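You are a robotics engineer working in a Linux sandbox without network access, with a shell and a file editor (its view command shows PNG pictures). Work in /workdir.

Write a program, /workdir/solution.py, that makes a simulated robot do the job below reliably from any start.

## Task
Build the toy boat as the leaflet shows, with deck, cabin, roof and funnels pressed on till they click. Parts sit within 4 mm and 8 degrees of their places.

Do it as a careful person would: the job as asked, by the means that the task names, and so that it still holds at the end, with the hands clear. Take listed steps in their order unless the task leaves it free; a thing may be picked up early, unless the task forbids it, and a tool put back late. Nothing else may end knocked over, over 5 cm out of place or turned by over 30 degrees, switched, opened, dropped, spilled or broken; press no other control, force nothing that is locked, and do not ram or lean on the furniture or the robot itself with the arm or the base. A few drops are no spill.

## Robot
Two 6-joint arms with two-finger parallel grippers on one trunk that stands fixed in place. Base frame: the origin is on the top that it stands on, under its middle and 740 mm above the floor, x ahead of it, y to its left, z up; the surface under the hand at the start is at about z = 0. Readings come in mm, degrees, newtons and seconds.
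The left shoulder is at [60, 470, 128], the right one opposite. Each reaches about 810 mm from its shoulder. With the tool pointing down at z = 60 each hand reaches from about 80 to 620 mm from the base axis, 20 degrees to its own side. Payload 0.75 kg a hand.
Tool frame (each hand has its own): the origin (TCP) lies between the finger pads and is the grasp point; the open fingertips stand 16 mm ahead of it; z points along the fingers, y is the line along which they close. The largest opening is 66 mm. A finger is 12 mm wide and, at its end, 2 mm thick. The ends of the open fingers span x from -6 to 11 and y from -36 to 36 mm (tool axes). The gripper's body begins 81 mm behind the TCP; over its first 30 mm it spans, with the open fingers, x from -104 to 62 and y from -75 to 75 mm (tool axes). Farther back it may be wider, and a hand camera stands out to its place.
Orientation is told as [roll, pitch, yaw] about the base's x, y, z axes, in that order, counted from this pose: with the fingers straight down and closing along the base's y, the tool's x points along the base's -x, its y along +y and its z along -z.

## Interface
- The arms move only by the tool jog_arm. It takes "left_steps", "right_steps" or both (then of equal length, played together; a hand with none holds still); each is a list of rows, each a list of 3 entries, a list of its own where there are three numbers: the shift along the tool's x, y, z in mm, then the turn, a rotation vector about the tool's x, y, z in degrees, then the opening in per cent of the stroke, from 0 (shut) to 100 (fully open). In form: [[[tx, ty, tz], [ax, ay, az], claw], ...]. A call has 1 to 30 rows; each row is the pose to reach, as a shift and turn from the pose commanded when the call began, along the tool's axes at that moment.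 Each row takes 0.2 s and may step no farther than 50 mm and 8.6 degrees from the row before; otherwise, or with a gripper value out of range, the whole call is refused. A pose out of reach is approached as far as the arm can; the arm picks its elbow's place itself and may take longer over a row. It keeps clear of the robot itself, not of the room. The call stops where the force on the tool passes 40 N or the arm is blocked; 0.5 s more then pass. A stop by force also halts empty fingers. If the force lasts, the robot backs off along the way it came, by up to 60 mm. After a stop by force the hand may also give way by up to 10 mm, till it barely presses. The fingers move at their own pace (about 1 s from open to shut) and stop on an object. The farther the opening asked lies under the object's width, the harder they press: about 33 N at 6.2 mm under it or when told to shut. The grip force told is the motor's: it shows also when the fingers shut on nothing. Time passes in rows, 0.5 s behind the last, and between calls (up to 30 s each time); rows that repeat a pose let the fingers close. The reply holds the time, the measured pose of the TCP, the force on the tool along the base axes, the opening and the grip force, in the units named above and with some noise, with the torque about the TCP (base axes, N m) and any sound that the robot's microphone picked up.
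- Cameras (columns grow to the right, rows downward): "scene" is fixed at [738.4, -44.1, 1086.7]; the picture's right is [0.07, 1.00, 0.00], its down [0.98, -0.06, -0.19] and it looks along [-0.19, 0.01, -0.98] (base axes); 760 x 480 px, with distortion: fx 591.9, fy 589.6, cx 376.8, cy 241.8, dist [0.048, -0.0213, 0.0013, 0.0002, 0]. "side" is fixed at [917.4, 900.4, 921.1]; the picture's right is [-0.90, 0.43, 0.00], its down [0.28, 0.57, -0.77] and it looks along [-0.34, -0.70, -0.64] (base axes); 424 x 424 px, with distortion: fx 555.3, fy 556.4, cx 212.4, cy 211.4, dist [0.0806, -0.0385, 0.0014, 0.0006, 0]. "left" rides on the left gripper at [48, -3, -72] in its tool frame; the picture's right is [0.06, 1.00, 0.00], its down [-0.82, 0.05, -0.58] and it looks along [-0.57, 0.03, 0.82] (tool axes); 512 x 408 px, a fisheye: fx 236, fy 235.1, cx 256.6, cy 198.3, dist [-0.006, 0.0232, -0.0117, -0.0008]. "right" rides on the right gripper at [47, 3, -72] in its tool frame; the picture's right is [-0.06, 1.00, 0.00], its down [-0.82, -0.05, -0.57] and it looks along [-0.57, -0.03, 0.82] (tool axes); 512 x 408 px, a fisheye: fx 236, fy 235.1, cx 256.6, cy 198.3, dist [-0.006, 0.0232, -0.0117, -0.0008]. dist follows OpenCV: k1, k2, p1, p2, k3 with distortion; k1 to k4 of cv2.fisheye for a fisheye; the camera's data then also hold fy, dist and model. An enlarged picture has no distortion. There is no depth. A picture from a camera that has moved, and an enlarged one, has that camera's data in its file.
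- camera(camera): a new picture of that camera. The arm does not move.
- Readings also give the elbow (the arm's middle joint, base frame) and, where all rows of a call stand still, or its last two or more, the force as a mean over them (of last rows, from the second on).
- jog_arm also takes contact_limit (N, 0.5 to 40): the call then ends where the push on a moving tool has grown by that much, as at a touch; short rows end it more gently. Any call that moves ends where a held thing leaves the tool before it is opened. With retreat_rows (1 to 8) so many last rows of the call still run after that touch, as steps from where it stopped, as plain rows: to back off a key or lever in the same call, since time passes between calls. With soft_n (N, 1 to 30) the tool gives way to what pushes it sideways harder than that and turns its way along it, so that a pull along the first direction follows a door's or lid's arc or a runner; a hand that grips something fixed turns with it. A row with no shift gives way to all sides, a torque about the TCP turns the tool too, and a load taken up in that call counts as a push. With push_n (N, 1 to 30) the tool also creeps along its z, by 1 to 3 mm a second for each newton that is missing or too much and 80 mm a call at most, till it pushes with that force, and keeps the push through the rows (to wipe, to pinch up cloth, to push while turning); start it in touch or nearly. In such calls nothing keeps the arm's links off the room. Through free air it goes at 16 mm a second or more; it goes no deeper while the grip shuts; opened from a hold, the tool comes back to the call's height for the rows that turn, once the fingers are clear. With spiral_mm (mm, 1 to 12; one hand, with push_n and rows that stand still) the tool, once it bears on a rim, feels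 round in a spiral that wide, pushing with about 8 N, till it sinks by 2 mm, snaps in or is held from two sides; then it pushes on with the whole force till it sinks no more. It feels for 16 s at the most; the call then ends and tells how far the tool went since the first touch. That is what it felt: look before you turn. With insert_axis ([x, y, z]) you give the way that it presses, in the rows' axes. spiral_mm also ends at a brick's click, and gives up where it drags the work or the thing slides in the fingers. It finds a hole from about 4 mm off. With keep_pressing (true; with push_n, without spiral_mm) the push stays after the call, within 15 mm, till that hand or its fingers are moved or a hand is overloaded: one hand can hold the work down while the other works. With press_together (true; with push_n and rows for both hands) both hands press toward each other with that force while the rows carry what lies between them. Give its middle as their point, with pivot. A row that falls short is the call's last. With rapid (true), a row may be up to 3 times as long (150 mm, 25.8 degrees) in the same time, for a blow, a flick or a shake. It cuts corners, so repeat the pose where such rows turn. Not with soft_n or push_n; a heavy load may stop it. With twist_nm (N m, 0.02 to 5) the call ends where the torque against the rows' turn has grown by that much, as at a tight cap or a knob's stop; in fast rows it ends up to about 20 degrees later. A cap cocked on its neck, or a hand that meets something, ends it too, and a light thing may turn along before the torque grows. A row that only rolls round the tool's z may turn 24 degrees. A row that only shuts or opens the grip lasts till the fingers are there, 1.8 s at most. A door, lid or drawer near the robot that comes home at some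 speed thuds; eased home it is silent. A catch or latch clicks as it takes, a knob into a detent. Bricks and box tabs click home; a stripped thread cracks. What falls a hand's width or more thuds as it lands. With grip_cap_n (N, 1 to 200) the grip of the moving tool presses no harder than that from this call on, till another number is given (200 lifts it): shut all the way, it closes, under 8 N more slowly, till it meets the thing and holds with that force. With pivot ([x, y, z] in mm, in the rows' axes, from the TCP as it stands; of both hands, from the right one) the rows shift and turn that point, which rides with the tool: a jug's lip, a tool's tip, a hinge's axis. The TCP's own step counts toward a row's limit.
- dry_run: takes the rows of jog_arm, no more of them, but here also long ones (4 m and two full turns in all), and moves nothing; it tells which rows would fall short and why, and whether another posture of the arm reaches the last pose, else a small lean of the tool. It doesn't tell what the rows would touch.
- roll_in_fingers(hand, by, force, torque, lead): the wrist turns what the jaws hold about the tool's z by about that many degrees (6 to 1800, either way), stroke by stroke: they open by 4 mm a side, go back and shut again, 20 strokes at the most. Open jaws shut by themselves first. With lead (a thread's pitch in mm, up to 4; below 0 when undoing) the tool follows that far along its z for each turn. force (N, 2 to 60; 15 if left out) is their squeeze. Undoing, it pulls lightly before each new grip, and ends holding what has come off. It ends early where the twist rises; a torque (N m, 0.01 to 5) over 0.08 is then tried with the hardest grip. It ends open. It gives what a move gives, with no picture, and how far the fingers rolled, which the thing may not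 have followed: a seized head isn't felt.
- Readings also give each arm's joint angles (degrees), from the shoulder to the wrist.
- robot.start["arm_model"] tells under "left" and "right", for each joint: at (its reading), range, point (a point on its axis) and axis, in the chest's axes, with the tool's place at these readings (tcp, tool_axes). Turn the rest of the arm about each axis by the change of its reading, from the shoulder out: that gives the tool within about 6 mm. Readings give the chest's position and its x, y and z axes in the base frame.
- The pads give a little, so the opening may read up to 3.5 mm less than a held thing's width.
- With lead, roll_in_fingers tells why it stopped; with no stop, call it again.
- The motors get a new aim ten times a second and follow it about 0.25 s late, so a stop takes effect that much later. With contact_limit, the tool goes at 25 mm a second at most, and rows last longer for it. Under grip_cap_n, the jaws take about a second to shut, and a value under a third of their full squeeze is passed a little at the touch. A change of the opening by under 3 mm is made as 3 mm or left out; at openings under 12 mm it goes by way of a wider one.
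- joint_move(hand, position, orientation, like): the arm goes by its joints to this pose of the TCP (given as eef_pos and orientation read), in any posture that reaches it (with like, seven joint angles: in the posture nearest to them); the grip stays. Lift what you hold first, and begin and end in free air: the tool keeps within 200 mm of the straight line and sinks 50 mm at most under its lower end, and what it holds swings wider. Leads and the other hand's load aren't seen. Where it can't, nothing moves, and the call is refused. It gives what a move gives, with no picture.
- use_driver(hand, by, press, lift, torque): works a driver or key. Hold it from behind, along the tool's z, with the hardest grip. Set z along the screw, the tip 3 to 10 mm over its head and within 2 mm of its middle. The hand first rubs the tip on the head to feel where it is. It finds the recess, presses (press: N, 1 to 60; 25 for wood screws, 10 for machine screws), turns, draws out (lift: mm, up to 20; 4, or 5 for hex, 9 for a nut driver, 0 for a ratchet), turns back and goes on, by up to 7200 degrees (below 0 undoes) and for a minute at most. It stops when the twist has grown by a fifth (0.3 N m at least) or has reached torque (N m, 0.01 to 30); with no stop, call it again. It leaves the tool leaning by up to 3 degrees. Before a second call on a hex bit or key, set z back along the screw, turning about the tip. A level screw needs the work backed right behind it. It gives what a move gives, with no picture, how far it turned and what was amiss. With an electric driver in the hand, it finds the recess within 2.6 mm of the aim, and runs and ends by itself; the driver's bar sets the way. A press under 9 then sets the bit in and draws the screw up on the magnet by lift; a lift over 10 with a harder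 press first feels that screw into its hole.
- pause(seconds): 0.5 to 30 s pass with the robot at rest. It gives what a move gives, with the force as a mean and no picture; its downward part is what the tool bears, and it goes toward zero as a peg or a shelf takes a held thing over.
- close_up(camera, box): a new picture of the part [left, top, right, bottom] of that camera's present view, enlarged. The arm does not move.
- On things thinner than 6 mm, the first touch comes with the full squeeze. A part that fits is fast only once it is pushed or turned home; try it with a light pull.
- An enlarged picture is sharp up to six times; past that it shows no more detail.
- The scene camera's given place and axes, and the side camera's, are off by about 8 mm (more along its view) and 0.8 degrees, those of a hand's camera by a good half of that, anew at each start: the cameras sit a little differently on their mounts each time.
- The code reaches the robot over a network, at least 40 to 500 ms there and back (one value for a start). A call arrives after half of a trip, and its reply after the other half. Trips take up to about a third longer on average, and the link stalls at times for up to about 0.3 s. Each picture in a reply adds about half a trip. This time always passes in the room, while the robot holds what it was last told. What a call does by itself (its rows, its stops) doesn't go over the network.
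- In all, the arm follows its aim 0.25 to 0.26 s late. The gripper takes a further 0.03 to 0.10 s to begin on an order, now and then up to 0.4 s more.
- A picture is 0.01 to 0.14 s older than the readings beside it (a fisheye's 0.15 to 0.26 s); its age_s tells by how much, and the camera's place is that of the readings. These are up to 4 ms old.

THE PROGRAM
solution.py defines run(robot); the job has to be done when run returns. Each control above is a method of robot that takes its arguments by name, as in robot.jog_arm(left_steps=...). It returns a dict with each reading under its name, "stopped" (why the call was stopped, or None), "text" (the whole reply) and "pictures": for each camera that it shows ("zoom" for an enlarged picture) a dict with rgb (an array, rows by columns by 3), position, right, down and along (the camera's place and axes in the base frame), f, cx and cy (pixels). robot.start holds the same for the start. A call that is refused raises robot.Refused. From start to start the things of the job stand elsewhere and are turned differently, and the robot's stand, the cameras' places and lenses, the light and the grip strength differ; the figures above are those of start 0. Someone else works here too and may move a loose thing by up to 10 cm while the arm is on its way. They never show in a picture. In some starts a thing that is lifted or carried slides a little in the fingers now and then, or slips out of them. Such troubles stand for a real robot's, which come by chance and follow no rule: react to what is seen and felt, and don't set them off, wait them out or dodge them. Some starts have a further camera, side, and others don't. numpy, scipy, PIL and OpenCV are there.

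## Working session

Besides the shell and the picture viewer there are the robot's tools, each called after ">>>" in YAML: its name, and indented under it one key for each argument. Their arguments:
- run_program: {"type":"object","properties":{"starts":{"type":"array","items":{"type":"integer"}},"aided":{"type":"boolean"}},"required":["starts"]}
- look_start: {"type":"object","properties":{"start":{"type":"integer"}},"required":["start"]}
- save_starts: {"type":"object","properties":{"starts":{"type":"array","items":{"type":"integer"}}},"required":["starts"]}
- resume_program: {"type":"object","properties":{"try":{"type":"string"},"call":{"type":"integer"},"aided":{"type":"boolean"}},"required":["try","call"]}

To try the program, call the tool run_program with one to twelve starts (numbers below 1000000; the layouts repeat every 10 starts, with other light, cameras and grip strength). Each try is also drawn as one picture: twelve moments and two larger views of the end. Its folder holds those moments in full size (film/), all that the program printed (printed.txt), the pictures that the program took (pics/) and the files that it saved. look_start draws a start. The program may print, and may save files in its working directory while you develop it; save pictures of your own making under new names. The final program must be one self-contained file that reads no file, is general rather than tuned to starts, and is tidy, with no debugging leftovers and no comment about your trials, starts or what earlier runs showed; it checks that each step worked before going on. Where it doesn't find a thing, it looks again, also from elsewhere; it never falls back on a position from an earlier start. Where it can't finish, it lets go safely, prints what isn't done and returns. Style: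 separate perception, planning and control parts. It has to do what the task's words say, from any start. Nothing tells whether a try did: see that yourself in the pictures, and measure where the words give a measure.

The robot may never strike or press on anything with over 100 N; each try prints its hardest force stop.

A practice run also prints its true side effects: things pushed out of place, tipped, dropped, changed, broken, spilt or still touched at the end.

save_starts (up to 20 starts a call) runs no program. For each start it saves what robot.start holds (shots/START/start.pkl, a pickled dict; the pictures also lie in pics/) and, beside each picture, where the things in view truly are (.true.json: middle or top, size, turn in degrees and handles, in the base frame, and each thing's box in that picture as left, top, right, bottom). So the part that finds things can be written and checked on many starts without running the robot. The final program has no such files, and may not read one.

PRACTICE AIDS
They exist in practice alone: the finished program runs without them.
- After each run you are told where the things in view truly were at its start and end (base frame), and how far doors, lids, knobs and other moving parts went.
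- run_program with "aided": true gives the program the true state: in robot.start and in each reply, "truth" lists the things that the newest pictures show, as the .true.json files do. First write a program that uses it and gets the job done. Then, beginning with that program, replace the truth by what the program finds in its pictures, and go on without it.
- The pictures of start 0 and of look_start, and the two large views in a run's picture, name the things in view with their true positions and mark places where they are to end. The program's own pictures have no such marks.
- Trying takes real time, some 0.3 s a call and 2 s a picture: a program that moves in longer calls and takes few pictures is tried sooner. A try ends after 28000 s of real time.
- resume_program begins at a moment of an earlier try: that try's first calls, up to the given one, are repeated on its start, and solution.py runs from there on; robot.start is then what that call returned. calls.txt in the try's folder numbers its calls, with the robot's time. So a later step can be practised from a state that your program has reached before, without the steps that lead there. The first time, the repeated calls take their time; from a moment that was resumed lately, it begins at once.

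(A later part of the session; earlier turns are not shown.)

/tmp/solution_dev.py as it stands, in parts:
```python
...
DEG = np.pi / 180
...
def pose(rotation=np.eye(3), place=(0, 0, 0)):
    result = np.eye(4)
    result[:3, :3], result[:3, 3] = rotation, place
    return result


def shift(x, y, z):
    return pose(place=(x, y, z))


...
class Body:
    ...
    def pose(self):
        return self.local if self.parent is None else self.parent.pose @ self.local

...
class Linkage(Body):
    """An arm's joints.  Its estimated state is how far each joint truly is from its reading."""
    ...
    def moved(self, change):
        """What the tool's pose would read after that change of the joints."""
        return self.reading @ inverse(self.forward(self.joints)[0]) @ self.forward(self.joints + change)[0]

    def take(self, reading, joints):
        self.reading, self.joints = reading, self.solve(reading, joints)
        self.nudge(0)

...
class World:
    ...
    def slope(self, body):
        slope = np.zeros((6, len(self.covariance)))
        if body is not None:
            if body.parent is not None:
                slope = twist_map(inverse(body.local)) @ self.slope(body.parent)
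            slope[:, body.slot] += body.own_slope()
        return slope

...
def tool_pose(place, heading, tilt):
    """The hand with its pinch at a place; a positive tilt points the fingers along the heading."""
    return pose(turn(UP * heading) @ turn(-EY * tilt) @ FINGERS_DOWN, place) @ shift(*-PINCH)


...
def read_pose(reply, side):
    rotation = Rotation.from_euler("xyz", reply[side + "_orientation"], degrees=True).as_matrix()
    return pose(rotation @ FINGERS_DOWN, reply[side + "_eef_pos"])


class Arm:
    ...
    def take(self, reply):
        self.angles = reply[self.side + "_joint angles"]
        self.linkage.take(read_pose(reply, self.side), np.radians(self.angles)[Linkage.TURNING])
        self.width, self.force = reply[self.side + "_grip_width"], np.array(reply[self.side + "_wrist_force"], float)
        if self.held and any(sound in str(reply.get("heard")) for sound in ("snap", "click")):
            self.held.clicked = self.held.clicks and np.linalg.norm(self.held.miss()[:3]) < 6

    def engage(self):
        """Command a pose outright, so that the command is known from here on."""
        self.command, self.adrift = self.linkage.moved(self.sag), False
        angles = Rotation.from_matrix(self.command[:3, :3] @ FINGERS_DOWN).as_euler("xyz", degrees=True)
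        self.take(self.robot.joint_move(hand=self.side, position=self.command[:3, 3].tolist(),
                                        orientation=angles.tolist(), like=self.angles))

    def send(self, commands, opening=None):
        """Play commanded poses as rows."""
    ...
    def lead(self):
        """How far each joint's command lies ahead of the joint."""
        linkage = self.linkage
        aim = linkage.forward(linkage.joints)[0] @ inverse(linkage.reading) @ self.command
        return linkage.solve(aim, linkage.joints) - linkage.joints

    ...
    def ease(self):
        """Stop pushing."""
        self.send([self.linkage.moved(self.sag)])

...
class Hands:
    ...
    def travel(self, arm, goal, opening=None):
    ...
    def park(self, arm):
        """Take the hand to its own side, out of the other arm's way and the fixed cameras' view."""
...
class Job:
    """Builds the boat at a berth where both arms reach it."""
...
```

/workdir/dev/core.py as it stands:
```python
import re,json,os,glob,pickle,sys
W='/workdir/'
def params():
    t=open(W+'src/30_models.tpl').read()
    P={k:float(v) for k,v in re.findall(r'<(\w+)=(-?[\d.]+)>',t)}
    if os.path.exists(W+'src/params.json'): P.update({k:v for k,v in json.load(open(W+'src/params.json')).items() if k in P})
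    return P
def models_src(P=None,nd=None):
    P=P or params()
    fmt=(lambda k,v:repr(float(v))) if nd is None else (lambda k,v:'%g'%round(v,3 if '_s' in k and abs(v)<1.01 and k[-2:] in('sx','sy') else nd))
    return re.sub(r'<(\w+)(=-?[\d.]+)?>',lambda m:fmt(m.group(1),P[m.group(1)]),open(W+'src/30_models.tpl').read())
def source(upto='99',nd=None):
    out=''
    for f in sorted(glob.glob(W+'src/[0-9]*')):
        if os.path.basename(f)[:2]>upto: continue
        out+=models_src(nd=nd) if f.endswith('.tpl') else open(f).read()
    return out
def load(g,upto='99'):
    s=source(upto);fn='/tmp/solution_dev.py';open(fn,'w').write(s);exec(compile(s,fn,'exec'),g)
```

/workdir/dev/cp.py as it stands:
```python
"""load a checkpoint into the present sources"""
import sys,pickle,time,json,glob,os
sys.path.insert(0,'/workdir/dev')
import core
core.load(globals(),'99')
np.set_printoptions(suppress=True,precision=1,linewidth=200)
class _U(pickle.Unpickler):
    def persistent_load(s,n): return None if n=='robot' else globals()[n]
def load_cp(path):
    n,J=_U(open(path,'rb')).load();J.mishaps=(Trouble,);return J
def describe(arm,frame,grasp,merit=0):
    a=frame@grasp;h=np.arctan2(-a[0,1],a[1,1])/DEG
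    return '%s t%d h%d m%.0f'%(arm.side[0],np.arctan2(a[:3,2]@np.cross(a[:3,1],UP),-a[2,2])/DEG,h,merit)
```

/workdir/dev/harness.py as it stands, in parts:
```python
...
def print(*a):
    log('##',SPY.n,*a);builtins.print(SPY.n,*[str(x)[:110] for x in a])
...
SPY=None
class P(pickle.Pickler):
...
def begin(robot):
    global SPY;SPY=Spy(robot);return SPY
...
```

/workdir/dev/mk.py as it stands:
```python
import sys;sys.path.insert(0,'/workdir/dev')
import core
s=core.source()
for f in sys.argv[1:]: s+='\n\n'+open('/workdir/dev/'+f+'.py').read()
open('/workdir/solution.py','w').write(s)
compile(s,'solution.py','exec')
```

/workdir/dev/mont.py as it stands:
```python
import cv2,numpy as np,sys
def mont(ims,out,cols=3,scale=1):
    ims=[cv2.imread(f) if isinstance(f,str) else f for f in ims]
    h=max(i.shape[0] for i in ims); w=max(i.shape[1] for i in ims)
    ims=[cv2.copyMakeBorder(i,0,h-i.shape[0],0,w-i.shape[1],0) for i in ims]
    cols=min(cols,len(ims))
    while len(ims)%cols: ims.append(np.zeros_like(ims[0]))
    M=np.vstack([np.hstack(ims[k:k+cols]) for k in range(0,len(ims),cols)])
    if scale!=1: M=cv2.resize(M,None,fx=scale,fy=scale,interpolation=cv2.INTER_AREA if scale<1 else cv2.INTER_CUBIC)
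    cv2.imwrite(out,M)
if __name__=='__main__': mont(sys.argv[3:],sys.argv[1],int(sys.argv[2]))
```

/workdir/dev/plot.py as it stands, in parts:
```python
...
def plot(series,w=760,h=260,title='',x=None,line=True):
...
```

>>> run_program:
  starts: [28,25]
  aided: true

```text
start 28: the program crashed; ended at 19 s after 8 calls; force stops 0; side effects: none; picture: runs/020_start28/film.png
truly, at the start (base frame, mm): boat hull middle [459.0, -77.0, 20.0], turned 87.0 degrees; ballast weight middle [584.0, -327.0, 15.0], turned 168.0 degrees; ballast weight middle [594.0, -278.0, 15.0], turned 168.0 degrees; paddle wheel axle middle [472.0, -275.0, 31.0], turned 168.0 degrees; boat mast middle [421.0, 266.0, 51.0], turned 86.0 degrees; toy captain middle [476.0, 262.0, 25.0], turned 86.0 degrees; orange lifebuoy middle [538.0, 250.0, 9.0], turned 86.0 degrees; white lifebuoy middle [602.0, 246.0, 9.0], turned 86.0 degrees; boat deck middle [480.0, -386.0, 22.0], turned 168.0 degrees; boat cabin middle [588.0, 139.0, 24.0], turned 86.0 degrees; cabin roof middle [508.0, 145.0, 15.0], turned 86.0 degrees; boat funnel middle [411.0, 126.0, 22.0], turned 86.0 degrees; boat funnel middle [415.0, 184.0, 22.0], turned 86.0 degrees; small red t-shirt middle [204.0, -254.0, 11.0], its own corners (two of the hem, then the upper outer ends) [[95.0, -281.0, 12.0], [95.0, -207.0, 8.0], [174.0, -188.0, 9.0], [176.0, -319.0, 11.0]], the middle of its top edge [92.0, -259.0, 8.0], 27% lying open; boat leaflet middle [178.0, 130.0, 133.0], turned 86.0 degrees; deck parts tray middle [496.0, -336.0, 7.0], turned 78.0 degrees
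truly, at the end (base frame, mm): boat hull middle [459.0, -77.0, 20.0], turned 87.0 degrees; ballast weight middle [584.0, -327.0, 15.0], turned 168.0 degrees; ballast weight middle [594.0, -278.0, 15.0], turned 168.0 degrees; paddle wheel axle middle [472.0, -275.0, 31.0], turned 168.0 degrees; boat mast middle [421.0, 266.0, 51.0], turned 86.0 degrees; toy captain middle [476.0, 262.0, 25.0], turned 86.0 degrees; orange lifebuoy middle [538.0, 250.0, 9.0], turned 86.0 degrees; white lifebuoy middle [602.0, 246.0, 9.0], turned 86.0 degrees; boat deck middle [480.0, -386.0, 22.0], turned 168.0 degrees; boat cabin middle [588.0, 139.0, 24.0], turned 86.0 degrees; cabin roof middle [508.0, 145.0, 15.0], turned 86.0 degrees; boat funnel middle [411.0, 126.0, 22.0], turned 86.0 degrees; boat funnel middle [415.0, 184.0, 22.0], turned 86.0 degrees; deck parts tray middle [496.0, -336.0, 7.0], turned 78.0 degrees; cabin parts tray middle [506.0, 190.0, 9.0], turned 86.0 degrees; small red t-shirt middle [204.0, -254.0, 11.0], its own corners (two of the hem, then the upper outer ends) [[95.0, -281.0, 12.0], [95.0, -207.0, 8.0], [174.0, -188.0, 9.0], [176.0, -319.0, 11.0]], the middle of its top edge [92.0, -259.0, 8.0], 27% lying open
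Traceback (most recent call last):
  File "solution.py", line 2082, in run
    watch('arrive',6)
    ~~~~~^^^^^^^^^^^^
  File "solution.py", line 2080, in watch
    rec(tag)
    ~~~^^^^^
  File "solution.py", line 2074, in rec
    r=SPY.last;s=arm.side;arm.take(r)
                          ~~~~~~~~^^^
  File "solution.py", line 1529, in take
    self.angles = reply[self.side + "_joint angles"]
                  ~~~~~^^^^^^^^^^^^^^^^^^^^^^^^^^^^^
KeyError: 'right_joint angles'

start 25: the program crashed; ended at 18 s after 8 calls; force stops 0; side effects: none; picture: runs/020_start25/film.png
truly, at the start (base frame, mm): boat hull middle [445.0, -101.0, 20.0], turned 111.0 degrees; ballast weight middle [598.0, -337.0, 15.0], turned 174.0 degrees; ballast weight middle [603.0, -288.0, 15.0], turned 174.0 degrees; paddle wheel axle middle [482.0, -296.0, 31.0], turned 174.0 degrees; boat mast middle [414.0, 257.0, 51.0], turned 91.0 degrees; toy captain middle [469.0, 258.0, 25.0], turned 91.0 degrees; orange lifebuoy middle [532.0, 252.0, 9.0], turned 91.0 degrees; white lifebuoy middle [596.0, 253.0, 9.0], turned 91.0 degrees; boat deck middle [500.0, -405.0, 22.0], turned 174.0 degrees; boat cabin middle [591.0, 146.0, 24.0], turned 91.0 degrees; cabin roof middle [511.0, 144.0, 15.0], turned 91.0 degrees; boat funnel middle [416.0, 117.0, 22.0], turned 91.0 degrees; boat funnel middle [415.0, 175.0, 22.0], turned 91.0 degrees; small red t-shirt middle [204.0, -254.0, 11.0], its own corners (two of the hem, then the upper outer ends) [[95.0, -281.0, 12.0], [95.0, -207.0, 8.0], [174.0, -188.0, 9.0], [176.0, -319.0, 11.0]], the middle of its top edge [92.0, -259.0, 8.0], 27% lying open; boat leaflet middle [188.0, 75.0, 133.0], turned 92.0 degrees; deck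 parts tray middle [511.0, -354.0, 7.0], turned 84.0 degrees
truly, at the end (base frame, mm): boat hull middle [445.0, -101.0, 20.0], turned 111.0 degrees; ballast weight middle [598.0, -337.0, 15.0], turned 174.0 degrees; ballast weight middle [603.0, -288.0, 15.0], turned 174.0 degrees; paddle wheel axle middle [482.0, -296.0, 31.0], turned 174.0 degrees; boat mast middle [414.0, 257.0, 51.0], turned 91.0 degrees; toy captain middle [469.0, 258.0, 25.0], turned 91.0 degrees; orange lifebuoy middle [532.0, 252.0, 9.0], turned 91.0 degrees; white lifebuoy middle [596.0, 253.0, 9.0], turned 91.0 degrees; boat deck middle [500.0, -405.0, 22.0], turned 174.0 degrees; boat cabin middle [591.0, 146.0, 24.0], turned 91.0 degrees; cabin roof middle [511.0, 144.0, 15.0], turned 91.0 degrees; boat funnel middle [416.0, 117.0, 22.0], turned 91.0 degrees; boat funnel middle [415.0, 175.0, 22.0], turned 91.0 degrees; boat leaflet middle [188.0, 75.0, 133.0], turned 92.0 degrees; deck parts tray middle [511.0, -354.0, 7.0], turned 84.0 degrees; cabin parts tray middle [505.0, 189.0, 9.0], turned 91.0 degrees
Traceback (most recent call last):
  File "solution.py", line 2082, in run
    watch('arrive',6)
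    ~~~~~^^^^^^^^^^^^
  File "solution.py", line 2080, in watch
    rec(tag)
    ~~~^^^^^
  File "solution.py", line 2074, in rec
    r=SPY.last;s=arm.side;arm.take(r)
                          ~~~~~~~~^^^
  File "solution.py", line 1529, in take
    self.angles = reply[self.side + "_joint angles"]
                  ~~~~~^^^^^^^^^^^^^^^^^^^^^^^^^^^^^
KeyError: 'right_joint angles'
```

```bash
cd /workdir && cat runs/020_start28/log.txt | cut -c1-900; sed -i 's/^    r=R.camera(camera=.right.);.*$//' dev/x_joint.py; python dev/mk.py harness x_joint
```

```text
['stopped', 'text', 'taken', 'truth'] taken
{'position': array([ 468.9, -137.8,  185.7]), 'right': array([-0.9, -0.5,  0. ]), 'down': array([-0.4,  0.6,  0.7]), 'along': array([-0.4,  0.6, -0.7]), 'f': 236.0, 'cx': 256.6, 'cy': 198.3, 'fy': 235.1, 'dist': array([-0.,  0., -0., -0.]), 'model': 'fisheye', 'age_s': 0.215}
```

>>> run_program:
  starts: [28]
  aided: true

```text
start 28: the program ran to its end; ended at 338 s after 316 calls; force stops 0; side effects: none; picture: runs/021_start28/film.png
truly, at the start (base frame, mm): boat hull middle [459.0, -77.0, 20.0], turned 87.0 degrees; ballast weight middle [584.0, -327.0, 15.0], turned 168.0 degrees; ballast weight middle [594.0, -278.0, 15.0], turned 168.0 degrees; paddle wheel axle middle [472.0, -275.0, 31.0], turned 168.0 degrees; boat mast middle [421.0, 266.0, 51.0], turned 86.0 degrees; toy captain middle [476.0, 262.0, 25.0], turned 86.0 degrees; orange lifebuoy middle [538.0, 250.0, 9.0], turned 86.0 degrees; white lifebuoy middle [602.0, 246.0, 9.0], turned 86.0 degrees; boat deck middle [480.0, -386.0, 22.0], turned 168.0 degrees; boat cabin middle [588.0, 139.0, 24.0], turned 86.0 degrees; cabin roof middle [508.0, 145.0, 15.0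], turned 86.0 degrees; boat funnel middle [411.0, 126.0, 22.0], turned 86.0 degrees; boat funnel middle [415.0, 184.0, 22.0], turned 86.0 degrees; small red t-shirt middle [204.0, -254.0, 11.0], its own corners (two of the hem, then the upper outer ends) [[95.0, -281.0, 12.0], [95.0, -207.0, 8.0], [174.0, -188.0, 9.0], [176.0, -319.0, 11.0]], the middle of its top edge [92.0, -259.0, 8.0], 27% lying open; boat leaflet middle [178.0, 130.0, 133.0], turned 86.0 degrees; deck parts tray middle [496.0, -336.0, 7.0], turned 78.0 degrees
truly, at the end (base frame, mm): boat hull middle [459.0, -77.0, 20.0], turned 87.0 degrees; ballast weight middle [584.0, -327.0, 15.0], turned 168.0 degrees; ballast weight middle [594.0, -278.0, 15.0], turned 168.0 degrees; paddle wheel axle middle [472.0, -275.0, 31.0], turned 168.0 degrees; boat mast middle [421.0, 266.0, 51.0], turned 86.0 degrees; toy captain middle [476.0, 262.0, 25.0], turned 86.0 degrees; orange lifebuoy middle [538.0, 250.0, 9.0], turned 86.0 degrees; white lifebuoy middle [602.0, 246.0, 9.0], turned 86.0 degrees; boat deck middle [480.0, -386.0, 22.0], turned 168.0 degrees; boat cabin middle [588.0, 139.0, 24.0], turned 86.0 degrees; cabin roof middle [508.0, 145.0, 15.0], turned 86.0 degrees; boat funnel middle [411.0, 126.0, 22.0], turned 86.0 degrees; boat funnel middle [415.0, 184.0, 22.0], turned 86.0 degrees; deck parts tray middle [496.0, -336.0, 7.0], turned 78.0 degrees; cabin parts tray middle [506.0, 190.0, 9.0], turned 86.0 degrees; small red t-shirt middle [204.0, -254.0, 11.0], its own corners (two of the hem, then the upper outer ends) [[95.0, -281.0, 12.0], [95.0, -207.0, 8.0], [174.0, -188.0, 9.0], [176.0, -319.0, 11.0]], the middle of its top edge [92.0, -259.0, 8.0], 27% lying open
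```

```bash
cd /workdir && cat dev/plot.py | head -30; cat > dev/q4.py <<'EOF'
import json,numpy as np
np.set_printoptions(suppress=True,precision=2,linewidth=220,formatter={'float':lambda v:'%6.2f'%v})
O=json.load(open('runs/021_start28/joint.json'))
for o in O:
    if 'stair' in o['tag']: break
    print('%-11s %5.1f'%(o['tag'],o['t']),np.array(o['pos']),np.array(o['ori']),'lead',np.array(o['lead']),np.array(o['ang'])[[1,3,5]])
EOF
python dev/q4.py | awk 'NR<=22 || NR>36'
```

```text
import cv2,numpy as np
COL=[(200,0,0),(0,0,220),(0,150,0),(180,0,180),(0,140,200),(120,120,0),(0,0,0)]
def plot(series,w=760,h=260,title='',x=None,line=True):
    im=np.full((h,w,3),255,np.uint8)
    ys=np.concatenate([np.asarray(s,float) for s in series]);lo,hi=np.nanmin(ys),np.nanmax(ys);pad=(hi-lo)*.06+1e-9;lo-=pad;hi+=pad
    xs=[np.arange(len(s)) if x is None else np.asarray(x[i] if isinstance(x,list) else x) for i,s in enumerate(series)]
    x0,x1=min(v.min() for v in xs),max(v.max() for v in xs)
    X=lambda v:int(45+(v-x0)/(x1-x0+1e-9)*(w-55));Y=lambda v:int(h-15-(v-lo)/(hi-lo)*(h-20))
    def ticks(lo,hi):
        st=10**np.floor(np.log10((hi-lo)/4+1e-12));st*=next(m for m in (1,2,5,10) if (hi-lo)/(st*m)<=8)
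        return np.arange(np.ceil(lo/st)*st,hi,st)
    for t in ticks(lo,hi): cv2.line(im,(45,Y(t)),(w,Y(t)),(225,)*3);cv2.putText(im,'%.4g'%round(t,6),(2,Y(t)+4),0,.38,(0,0,0))
    for t in ticks(x0,x1): cv2.line(im,(X(t),0),(X(t),h-15),(235,)*3);cv2.putText(im,'%.4g'%round(t,6),(X(t)-8,h-3),0,.38,(0,0,0))
    for k,(s,xx) in enumerate(zip(series,xs)):
        p=[(X(a),Y(b)) for a,b in zip(xx,s) if np.isfinite(b)]
        for i,q in enumerate(p):
            cv2.circle(im,q,2,COL[k%7],-1)
            if line and i: cv2.line(im,p[i-1],q,COL[k%7],1,cv2.LINE_AA)
    cv2.putText(im,title,(50,14),0,.45,(0,0,0));return im
arrive       18.2 [439.60 -85.80 125.70] [ -0.60 -10.10 125.10] lead [  0.14  -0.42  -1.14  -0.04   0.33   0.19] [ 38.30  52.40  87.50]
arrive wait  19.4 [439.60 -85.60 125.90] [ -0.70 -10.10 125.10] lead [  0.12  -0.36  -1.21  -0.02   0.45   0.17] [ 38.40  52.30  87.50]
arrive wait  20.7 [439.70 -85.50 126.00] [ -0.70 -10.10 125.10] lead [  0.11  -0.40  -1.12  -0.02   0.40   0.16] [ 38.40  52.30  87.50]
arrive wait  22.0 [439.70 -85.30 126.10] [ -0.70 -10.10 125.10] lead [  0.10  -0.44  -1.04  -0.02   0.35   0.14] [ 38.40  52.20  87.50]
arrive wait  23.2 [439.70 -85.30 126.10] [ -0.70 -10.10 125.20] lead [  0.10  -0.46  -1.00  -0.03   0.32   0.24] [ 38.40  52.20  87.50]
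arrive wait  24.5 [439.70 -85.20 126.20] [ -0.70 -10.10 125.20] lead [  0.09  -0.48  -0.95  -0.03   0.29   0.22] [ 38.40  52.20  87.60]
arrive wait  25.7 [439.70 -85.10 126.20] [ -0.70 -10.10 125.20] lead [  0.08  -0.49  -0.92  -0.03   0.28   0.21] [ 38.50  52.10  87.60]
down         28.3 [440.30 -84.50 100.20] [ -0.10 -10.00 125.00] lead [  0.10  -0.30  -0.12   0.02  -0.03  -0.04] [ 39.50  55.30  84.00]
down wait    29.5 [440.10 -84.60  99.70] [ -0.10 -10.00 125.00] lead [  0.09  -0.25  -0.30   0.01   0.10  -0.03] [ 39.50  55.30  84.00]
down wait    30.8 [439.70 -84.60  99.40] [  0.00 -10.00 125.00] lead [  0.07  -0.27  -0.32   0.00   0.05  -0.04] [ 39.50  55.30  84.00]
down wait    32.0 [439.60 -84.70  98.90] [  0.00 -10.00 125.00] lead [  0.07  -0.24  -0.46   0.00   0.16  -0.02] [ 39.60  55.40  84.00]
down wait    33.3 [439.50 -84.70  98.60] [  0.10  -9.90 125.00] lead [  0.03  -0.33  -0.35   0.09   0.03  -0.07] [ 39.60  55.40  84.00]
up           35.6 [439.80 -84.30 117.00] [  0.10  -9.90 125.10] lead [ -0.01  -2.11  -1.27   0.10   0.65   0.32] [ 39.50  52.10  87.50]
up wait      36.9 [439.90 -84.40 117.70] [  0.10  -9.90 125.10] lead [  0.00  -2.11  -1.14   0.10   0.52   0.32] [ 39.40  52.00  87.50]
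up wait      38.1 [440.20 -84.40 118.20] [  0.00  -9.90 125.10] lead [  0.02  -2.07  -1.11   0.11   0.55   0.32] [ 39.40  51.90  87.50]
up wait      39.4 [440.30 -84.30 118.70] [ -0.10  -9.90 125.10] lead [  0.01  -2.01  -1.13   0.13   0.60   0.31] [ 39.40  51.90  87.50]
up wait      40.6 [440.20 -84.10 119.40] [ -0.10  -9.90 125.20] lead [ -0.01  -2.04  -0.94   0.12   0.43   0.36] [ 39.40  51.80  87.50]
down         42.8 [440.00 -83.50 103.70] [ -0.30 -10.00 125.00] lead [ -0.05  -0.41   0.15   0.10  -0.28  -0.27] [ 39.40  54.70  84.50]
down wait    44.1 [439.90 -83.60 103.20] [ -0.20 -10.00 125.00] lead [ -0.04  -0.48   0.17   0.09  -0.34  -0.25] [ 39.50  54.70  84.50]
down wait    45.3 [439.90 -83.80 102.60] [ -0.20 -10.00 125.00] lead [ -0.03  -0.45   0.02   0.08  -0.21  -0.22] [ 39.50  54.80  84.40]
down wait    46.6 [439.80 -83.90 102.20] [ -0.10 -10.00 125.00] lead [ -0.02  -0.52   0.05   0.07  -0.28  -0.20] [ 39.50  54.80  84.40]
down wait    47.8 [439.60 -83.80 102.00] [ -0.10 -10.00 124.90] lead [ -0.04  -0.48  -0.05   0.07  -0.20  -0.31] [ 39.50  54.80  84.40]
up wait      69.8 [439.90 -84.30 122.20] [  0.00 -10.00 124.90] lead [  0.04  -1.55  -0.64  -0.04  -0.01   0.02] [ 39.40  51.20  88.30]
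ease         70.7 [440.10 -83.70 121.50] [ -0.10 -10.10 124.90] lead [ -0.00  -1.37  -0.52  -0.09   0.25   0.02] [ 39.40  51.40  88.00]
ease wait    72.0 [440.10 -83.80 121.50] [ -0.10 -10.10 124.90] lead [  0.01  -1.35  -0.55  -0.09   0.27   0.03] [ 39.40  51.40  88.00]
ease wait    73.2 [440.10 -83.80 121.60] [ -0.10 -10.10 124.90] lead [  0.01  -1.35  -0.53  -0.09   0.25   0.03] [ 39.30  51.40  88.00]
ease wait    74.5 [440.10 -83.90 121.70] [  0.00 -10.10 124.90] lead [  0.02  -1.43  -0.37  -0.10   0.06   0.03] [ 39.30  51.40  88.00]
ease wait    75.7 [440.10 -83.90 121.70] [  0.00 -10.10 124.90] lead [  0.02  -1.43  -0.37  -0.10   0.06   0.03] [ 39.30  51.40  88.00]
ease wait    77.0 [440.10 -83.90 121.70] [  0.00 -10.10 124.90] lead [  0.02  -1.43  -0.37  -0.10   0.06   0.03] [ 39.30  51.40  88.00]
ease wait    78.2 [440.10 -84.00 121.80] [  0.00 -10.10 124.90] lead [  0.03  -1.41  -0.39  -0.10   0.06   0.03] [ 39.30  51.40  88.00]
ease wait    79.5 [440.10 -84.00 121.80] [  0.00 -10.10 124.90] lead [  0.03  -1.41  -0.39  -0.10   0.06   0.03] [ 39.30  51.40  88.00]
ease wait    80.7 [440.10 -84.00 121.80] [  0.00 -10.10 124.90] lead [  0.03  -1.41  -0.39  -0.10   0.06   0.03] [ 39.30  51.40  88.00]
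```

```bash
cd /workdir && cat > dev/q4.py <<'EOF'
import json,numpy as np,cv2
from plot import plot
from mont import mont
O=json.load(open('runs/021_start28/joint.json'));ims=[]
for j in(2,4,0,3,1):
    S=[o for o in O if o['tag']=='stair %d'%j];q=np.array([o['q'] for o in S]);L=np.array([o['lead'] for o in S]);A=np.array([o['ang'] for o in S])[:,[0,1,3,4,5,6]]
    c=q[:,j]+L[:,j]-q[0,j]
    ims.append(plot([q[:,j]-q[0,j],A[:,j]-A[0,j]],x=c,title='joint %d vs command (blue: from pose, red: reading)'%j,w=700,h=330))
mont(ims,'/tmp/m.png',2)
EOF
python dev/q4.py
```

```text
(no output)
```

View /tmp/m.png

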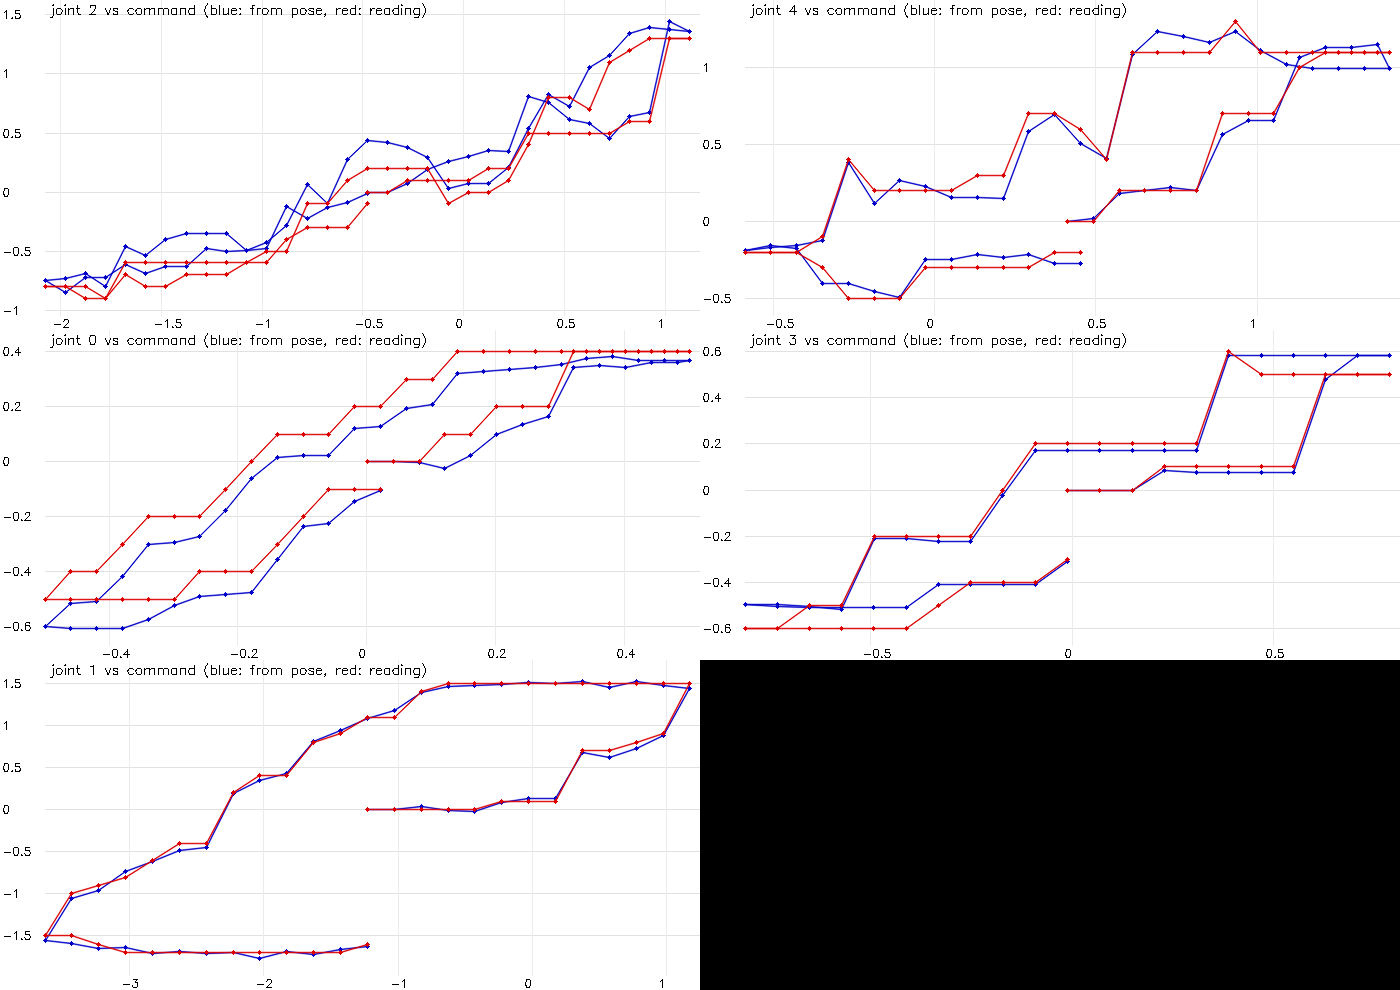

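```bash
cd /workdir && cat > dev/q5.py <<'EOF'
from cp import *
from plot import plot
from mont import mont
O=json.load(open('runs/021_start28/joint.json'))
st=pickle.load(open('shots/8/start.pkl','rb'));chest=pose(np.array(st["chest axes"],float).T,st["chest position"])
K=Linkage('r',st['arm_model']['right'],chest);ims=[]
D=[]
for o in O:
    if 'stair' not in o['tag']: continue
    K.take(read_pose({'r_orientation':o['ori'],'r_eef_pos':o['pos']},'r'),np.radians(o['q']))
    cmd=K.moved(np.radians(o['lead']));J=K.slope
    W=np.zeros((6,6));W[:3,:3]=W[3:,3:]=K.reading[:3,:3]
    D.append((o['tag'],cmd,np.linalg.inv(W@J),np.array(o['ang'])[[0,1,3,4,5,6]],np.array(o['q']),np.array(o['lead'])))
pickle.dump(D,open('/tmp/stair.pkl','wb'))
for j in(2,4):
  S=[d for d in D if d[0]=='stair %d'%j]
  for quantum in(0,1.0):
    c=[];q=[]
    for t,cmd,Ji,A,qq,L in S:
        e=np.round(cmd[:3,3]/quantum)*quantum-cmd[:3,3] if quantum else np.zeros(3)
        c.append(qq[j]+L[j]+np.degrees(Ji[j,:3]@e));q.append(A[j])
    ims.append(plot([np.array(q)-q[0]],x=np.array(c)-S[0][4][j],title='joint %d, command rounded to %g mm'%(j,quantum),w=700,h=330))
mont(ims,'/tmp/m.png',2)
EOF
python dev/q5.py
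```

```text
(no output)
```

View /tmp/m.png

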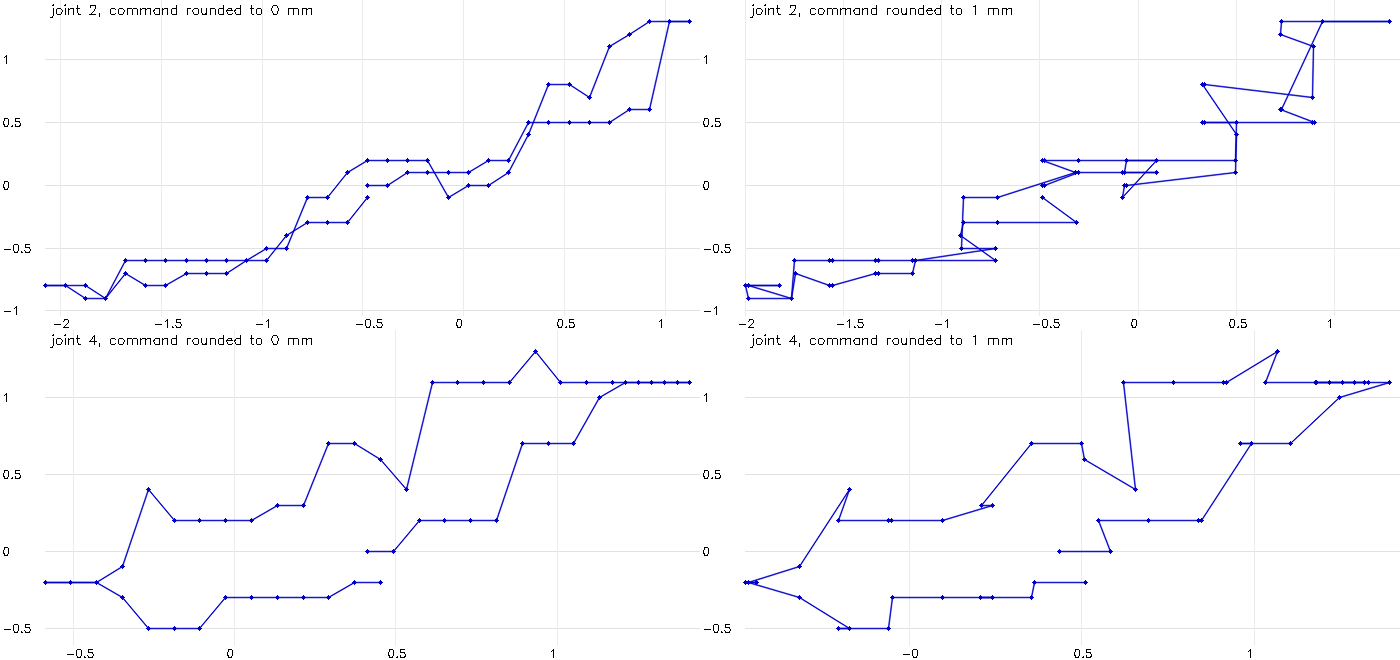

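```bash
cd /workdir && cat > dev/q6.py <<'EOF'
from cp import *
from plot import plot
from mont import mont
D=pickle.load(open('/tmp/stair.pkl','rb'));ims=[]
for j in(2,4,0,3):
  S=[d for d in D if d[0]=='stair %d'%j];A=np.array([d[3] for d in S]);C=np.array([d[4]+d[5] for d in S])
  ims.append(plot([A[:,k]-A[0,k] for k in(1,2,4,0,3)]+[C[:,j]-C[0,j]],title='stair %d: shoulder blue, elbow red, wrist green, base purple, j3 orange, command teal'%j,w=750,h=400))
mont(ims,'/tmp/m.png',2)
EOF
python dev/q6.py
```

```text
(no output)
```

View /tmp/m.png

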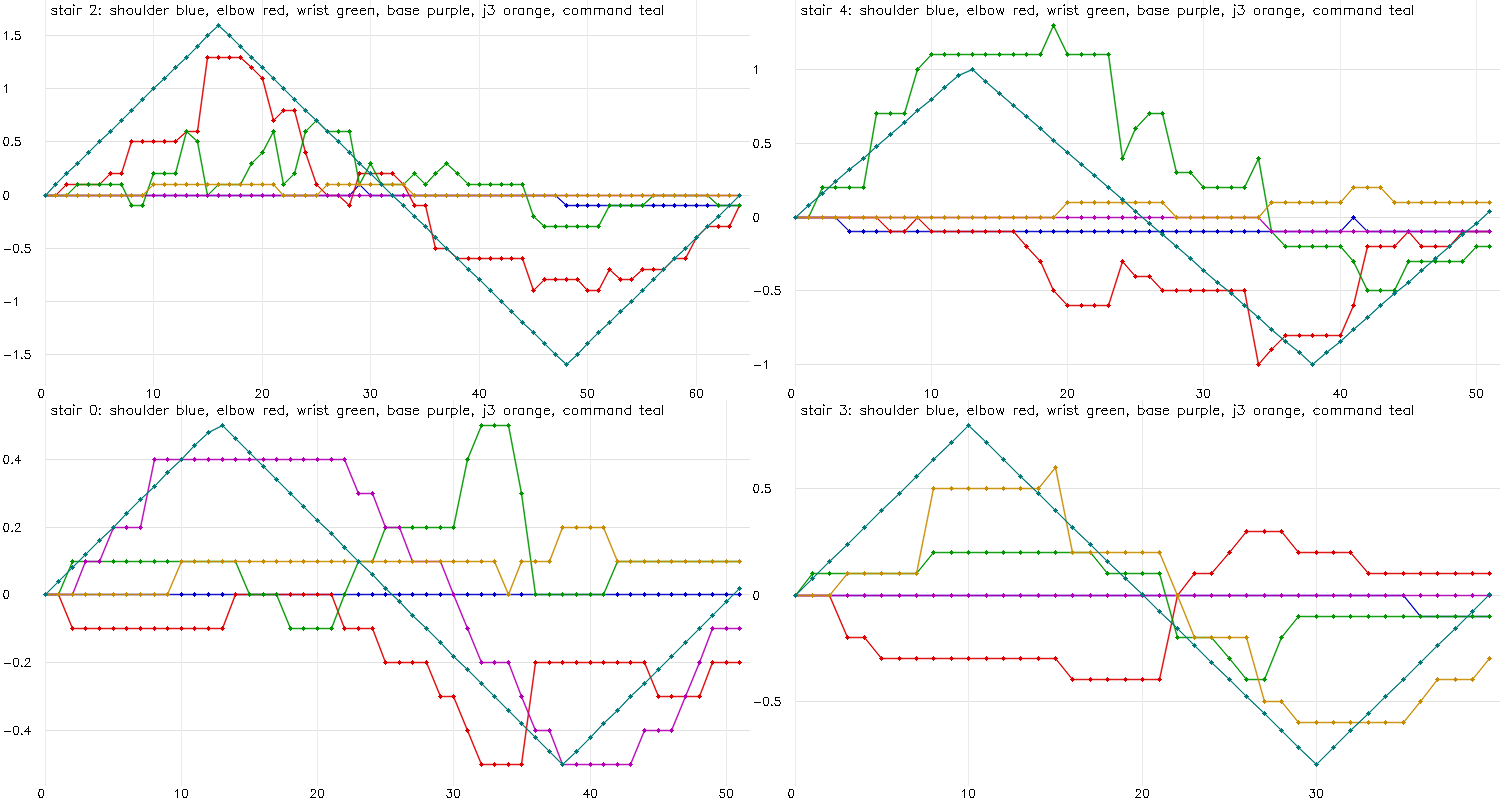

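```bash
cd /workdir && cat > dev/x_joint.py <<'EOF'
def run(robot):
    R=begin(robot);J=Job(R);arm=J.arms[0];out=[]
    for a in J.arms: a.engage();J.hands.park(a)
    def rec(tag,cmd=None):
        r=SPY.last;s=arm.side;arm.take(r);F=np.array(r[s+'_wrist_force']);T=np.array(r[s+'_torque'])*1000;Rr=arm.linkage.reading[:3,:3]
        tq=arm.linkage.slope.T@np.r_[F@Rr,T@Rr]
        out.append(dict(tag=tag,t=r['time_s'],pos=list(r[s+'_eef_pos']),ori=list(r[s+'_orientation']),ang=list(r[s+'_joint angles']),q=np.degrees(arm.linkage.joints).tolist(),lead=np.degrees(arm.lead()).tolist(),tq=(tq/1000).tolist(),F=F.tolist()))
    for home in (tool_pose((440,-85,110),125*DEG,10*DEG),tool_pose((400,-250,110),60*DEG,10*DEG)):
        J.hands.travel(arm,home);arm.ease();arm.ease()
        for k in range(10): R.pause(seconds=.5);rec('pause')
        for k in range(25): arm.send([arm.command]);rec('zero1')
        for k in range(10): arm.send([arm.command]*20);rec('zero20')
        for k in range(25): arm.send([arm.command@shift(0,.01*(-1)**k,0)]);rec('tiny')
        for k in range(25): arm.send([arm.command@shift(.5*(-1)**k,0,0)]);rec('half')
        for k in range(10): R.pause(seconds=.5);rec('pause')
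    json.dump(out,open('joint.json','w'))
EOF
python dev/mk.py harness x_joint; cat > dev/q4.py <<'EOF'
import json,numpy as np,cv2,sys
from plot import plot
from mont import mont
O=json.load(open(sys.argv[1]+'/joint.json'));ims=[]
for S in(O[:len(O)//2],O[len(O)//2:]):
    A=np.array([o['ang'] for o in S])[:,[0,1,3,4,5,6]];P=np.array([o['pos'] for o in S]);T=np.array([o['tq'] for o in S])
    print(A[0],[(k,o['tag']) for k,o in enumerate(S) if k==0 or o['tag']!=S[k-1]['tag']])
    ims+=[plot([A[:,k]-A[0,k] for k in(1,2,4,0,3)],title='shoulder blue, elbow red, wrist green, base purple, j3 orange',w=750,h=300),plot([P[:,k]-P[0,k] for k in range(3)],title='xyz',w=750,h=300),plot([T[:,k] for k in(1,2,4,0,3)],title='torques',w=750,h=300)]
mont([ims[k] for k in(0,3,1,4,2,5)],'/tmp/m.png',2)
EOF
```

```text
(no output)
```

>>> run_program:
  starts: [28]
  aided: true

```text
start 28: the program ran to its end; ended at 315 s after 222 calls; force stops 0; side effects: none; picture: runs/022_start28/film.png
truly, at the start (base frame, mm): boat hull middle [459.0, -77.0, 20.0], turned 87.0 degrees; ballast weight middle [584.0, -327.0, 15.0], turned 168.0 degrees; ballast weight middle [594.0, -278.0, 15.0], turned 168.0 degrees; paddle wheel axle middle [472.0, -275.0, 31.0], turned 168.0 degrees; boat mast middle [421.0, 266.0, 51.0], turned 86.0 degrees; toy captain middle [476.0, 262.0, 25.0], turned 86.0 degrees; orange lifebuoy middle [538.0, 250.0, 9.0], turned 86.0 degrees; white lifebuoy middle [602.0, 246.0, 9.0], turned 86.0 degrees; boat deck middle [480.0, -386.0, 22.0], turned 168.0 degrees; boat cabin middle [588.0, 139.0, 24.0], turned 86.0 degrees; cabin roof middle [508.0, 145.0, 15.0], turned 86.0 degrees; boat funnel middle [411.0, 126.0, 22.0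], turned 86.0 degrees; boat funnel middle [415.0, 184.0, 22.0], turned 86.0 degrees; small red t-shirt middle [204.0, -254.0, 11.0], its own corners (two of the hem, then the upper outer ends) [[95.0, -281.0, 12.0], [95.0, -207.0, 8.0], [174.0, -188.0, 9.0], [176.0, -319.0, 11.0]], the middle of its top edge [92.0, -259.0, 8.0], 27% lying open; boat leaflet middle [178.0, 130.0, 133.0], turned 86.0 degrees; deck parts tray middle [496.0, -336.0, 7.0], turned 78.0 degrees
truly, at the end (base frame, mm): boat hull middle [459.0, -77.0, 20.0], turned 87.0 degrees; ballast weight middle [584.0, -327.0, 15.0], turned 168.0 degrees; ballast weight middle [594.0, -278.0, 15.0], turned 168.0 degrees; paddle wheel axle middle [472.0, -275.0, 31.0], turned 168.0 degrees; boat mast middle [421.0, 266.0, 51.0], turned 86.0 degrees; toy captain middle [476.0, 262.0, 25.0], turned 86.0 degrees; orange lifebuoy middle [538.0, 250.0, 9.0], turned 86.0 degrees; white lifebuoy middle [602.0, 246.0, 9.0], turned 86.0 degrees; boat deck middle [480.0, -386.0, 22.0], turned 168.0 degrees; boat cabin middle [588.0, 139.0, 24.0], turned 86.0 degrees; cabin roof middle [508.0, 145.0, 15.0], turned 86.0 degrees; boat funnel middle [411.0, 126.0, 22.0], turned 86.0 degrees; boat funnel middle [415.0, 184.0, 22.0], turned 86.0 degrees; deck parts tray middle [496.0, -336.0, 7.0], turned 78.0 degrees; small red t-shirt middle [204.0, -254.0, 11.0], its own corners (two of the hem, then the upper outer ends) [[95.0, -281.0, 12.0], [95.0, -207.0, 8.0], [174.0, -188.0, 9.0], [176.0, -319.0, 11.0]], the middle of its top edge [92.0, -259.0, 8.0], 27% lying open; cabin parts tray middle [506.0, 190.0, 9.0], turned 86.0 degrees
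```

```bash
cd /workdir && python dev/q4.py runs/022_start28
```

```text
[ 41.8  38.4  52.6   9.9  87.4 -83.6] [(0, 'pause'), (10, 'zero1'), (35, 'zero20'), (45, 'tiny'), (70, 'half'), (95, 'pause')]
[ 30.8   6.7 103.    5.3  61.6 -31.5] [(0, 'pause'), (10, 'zero1'), (35, 'zero20'), (45, 'tiny'), (70, 'half'), (95, 'pause')]
```

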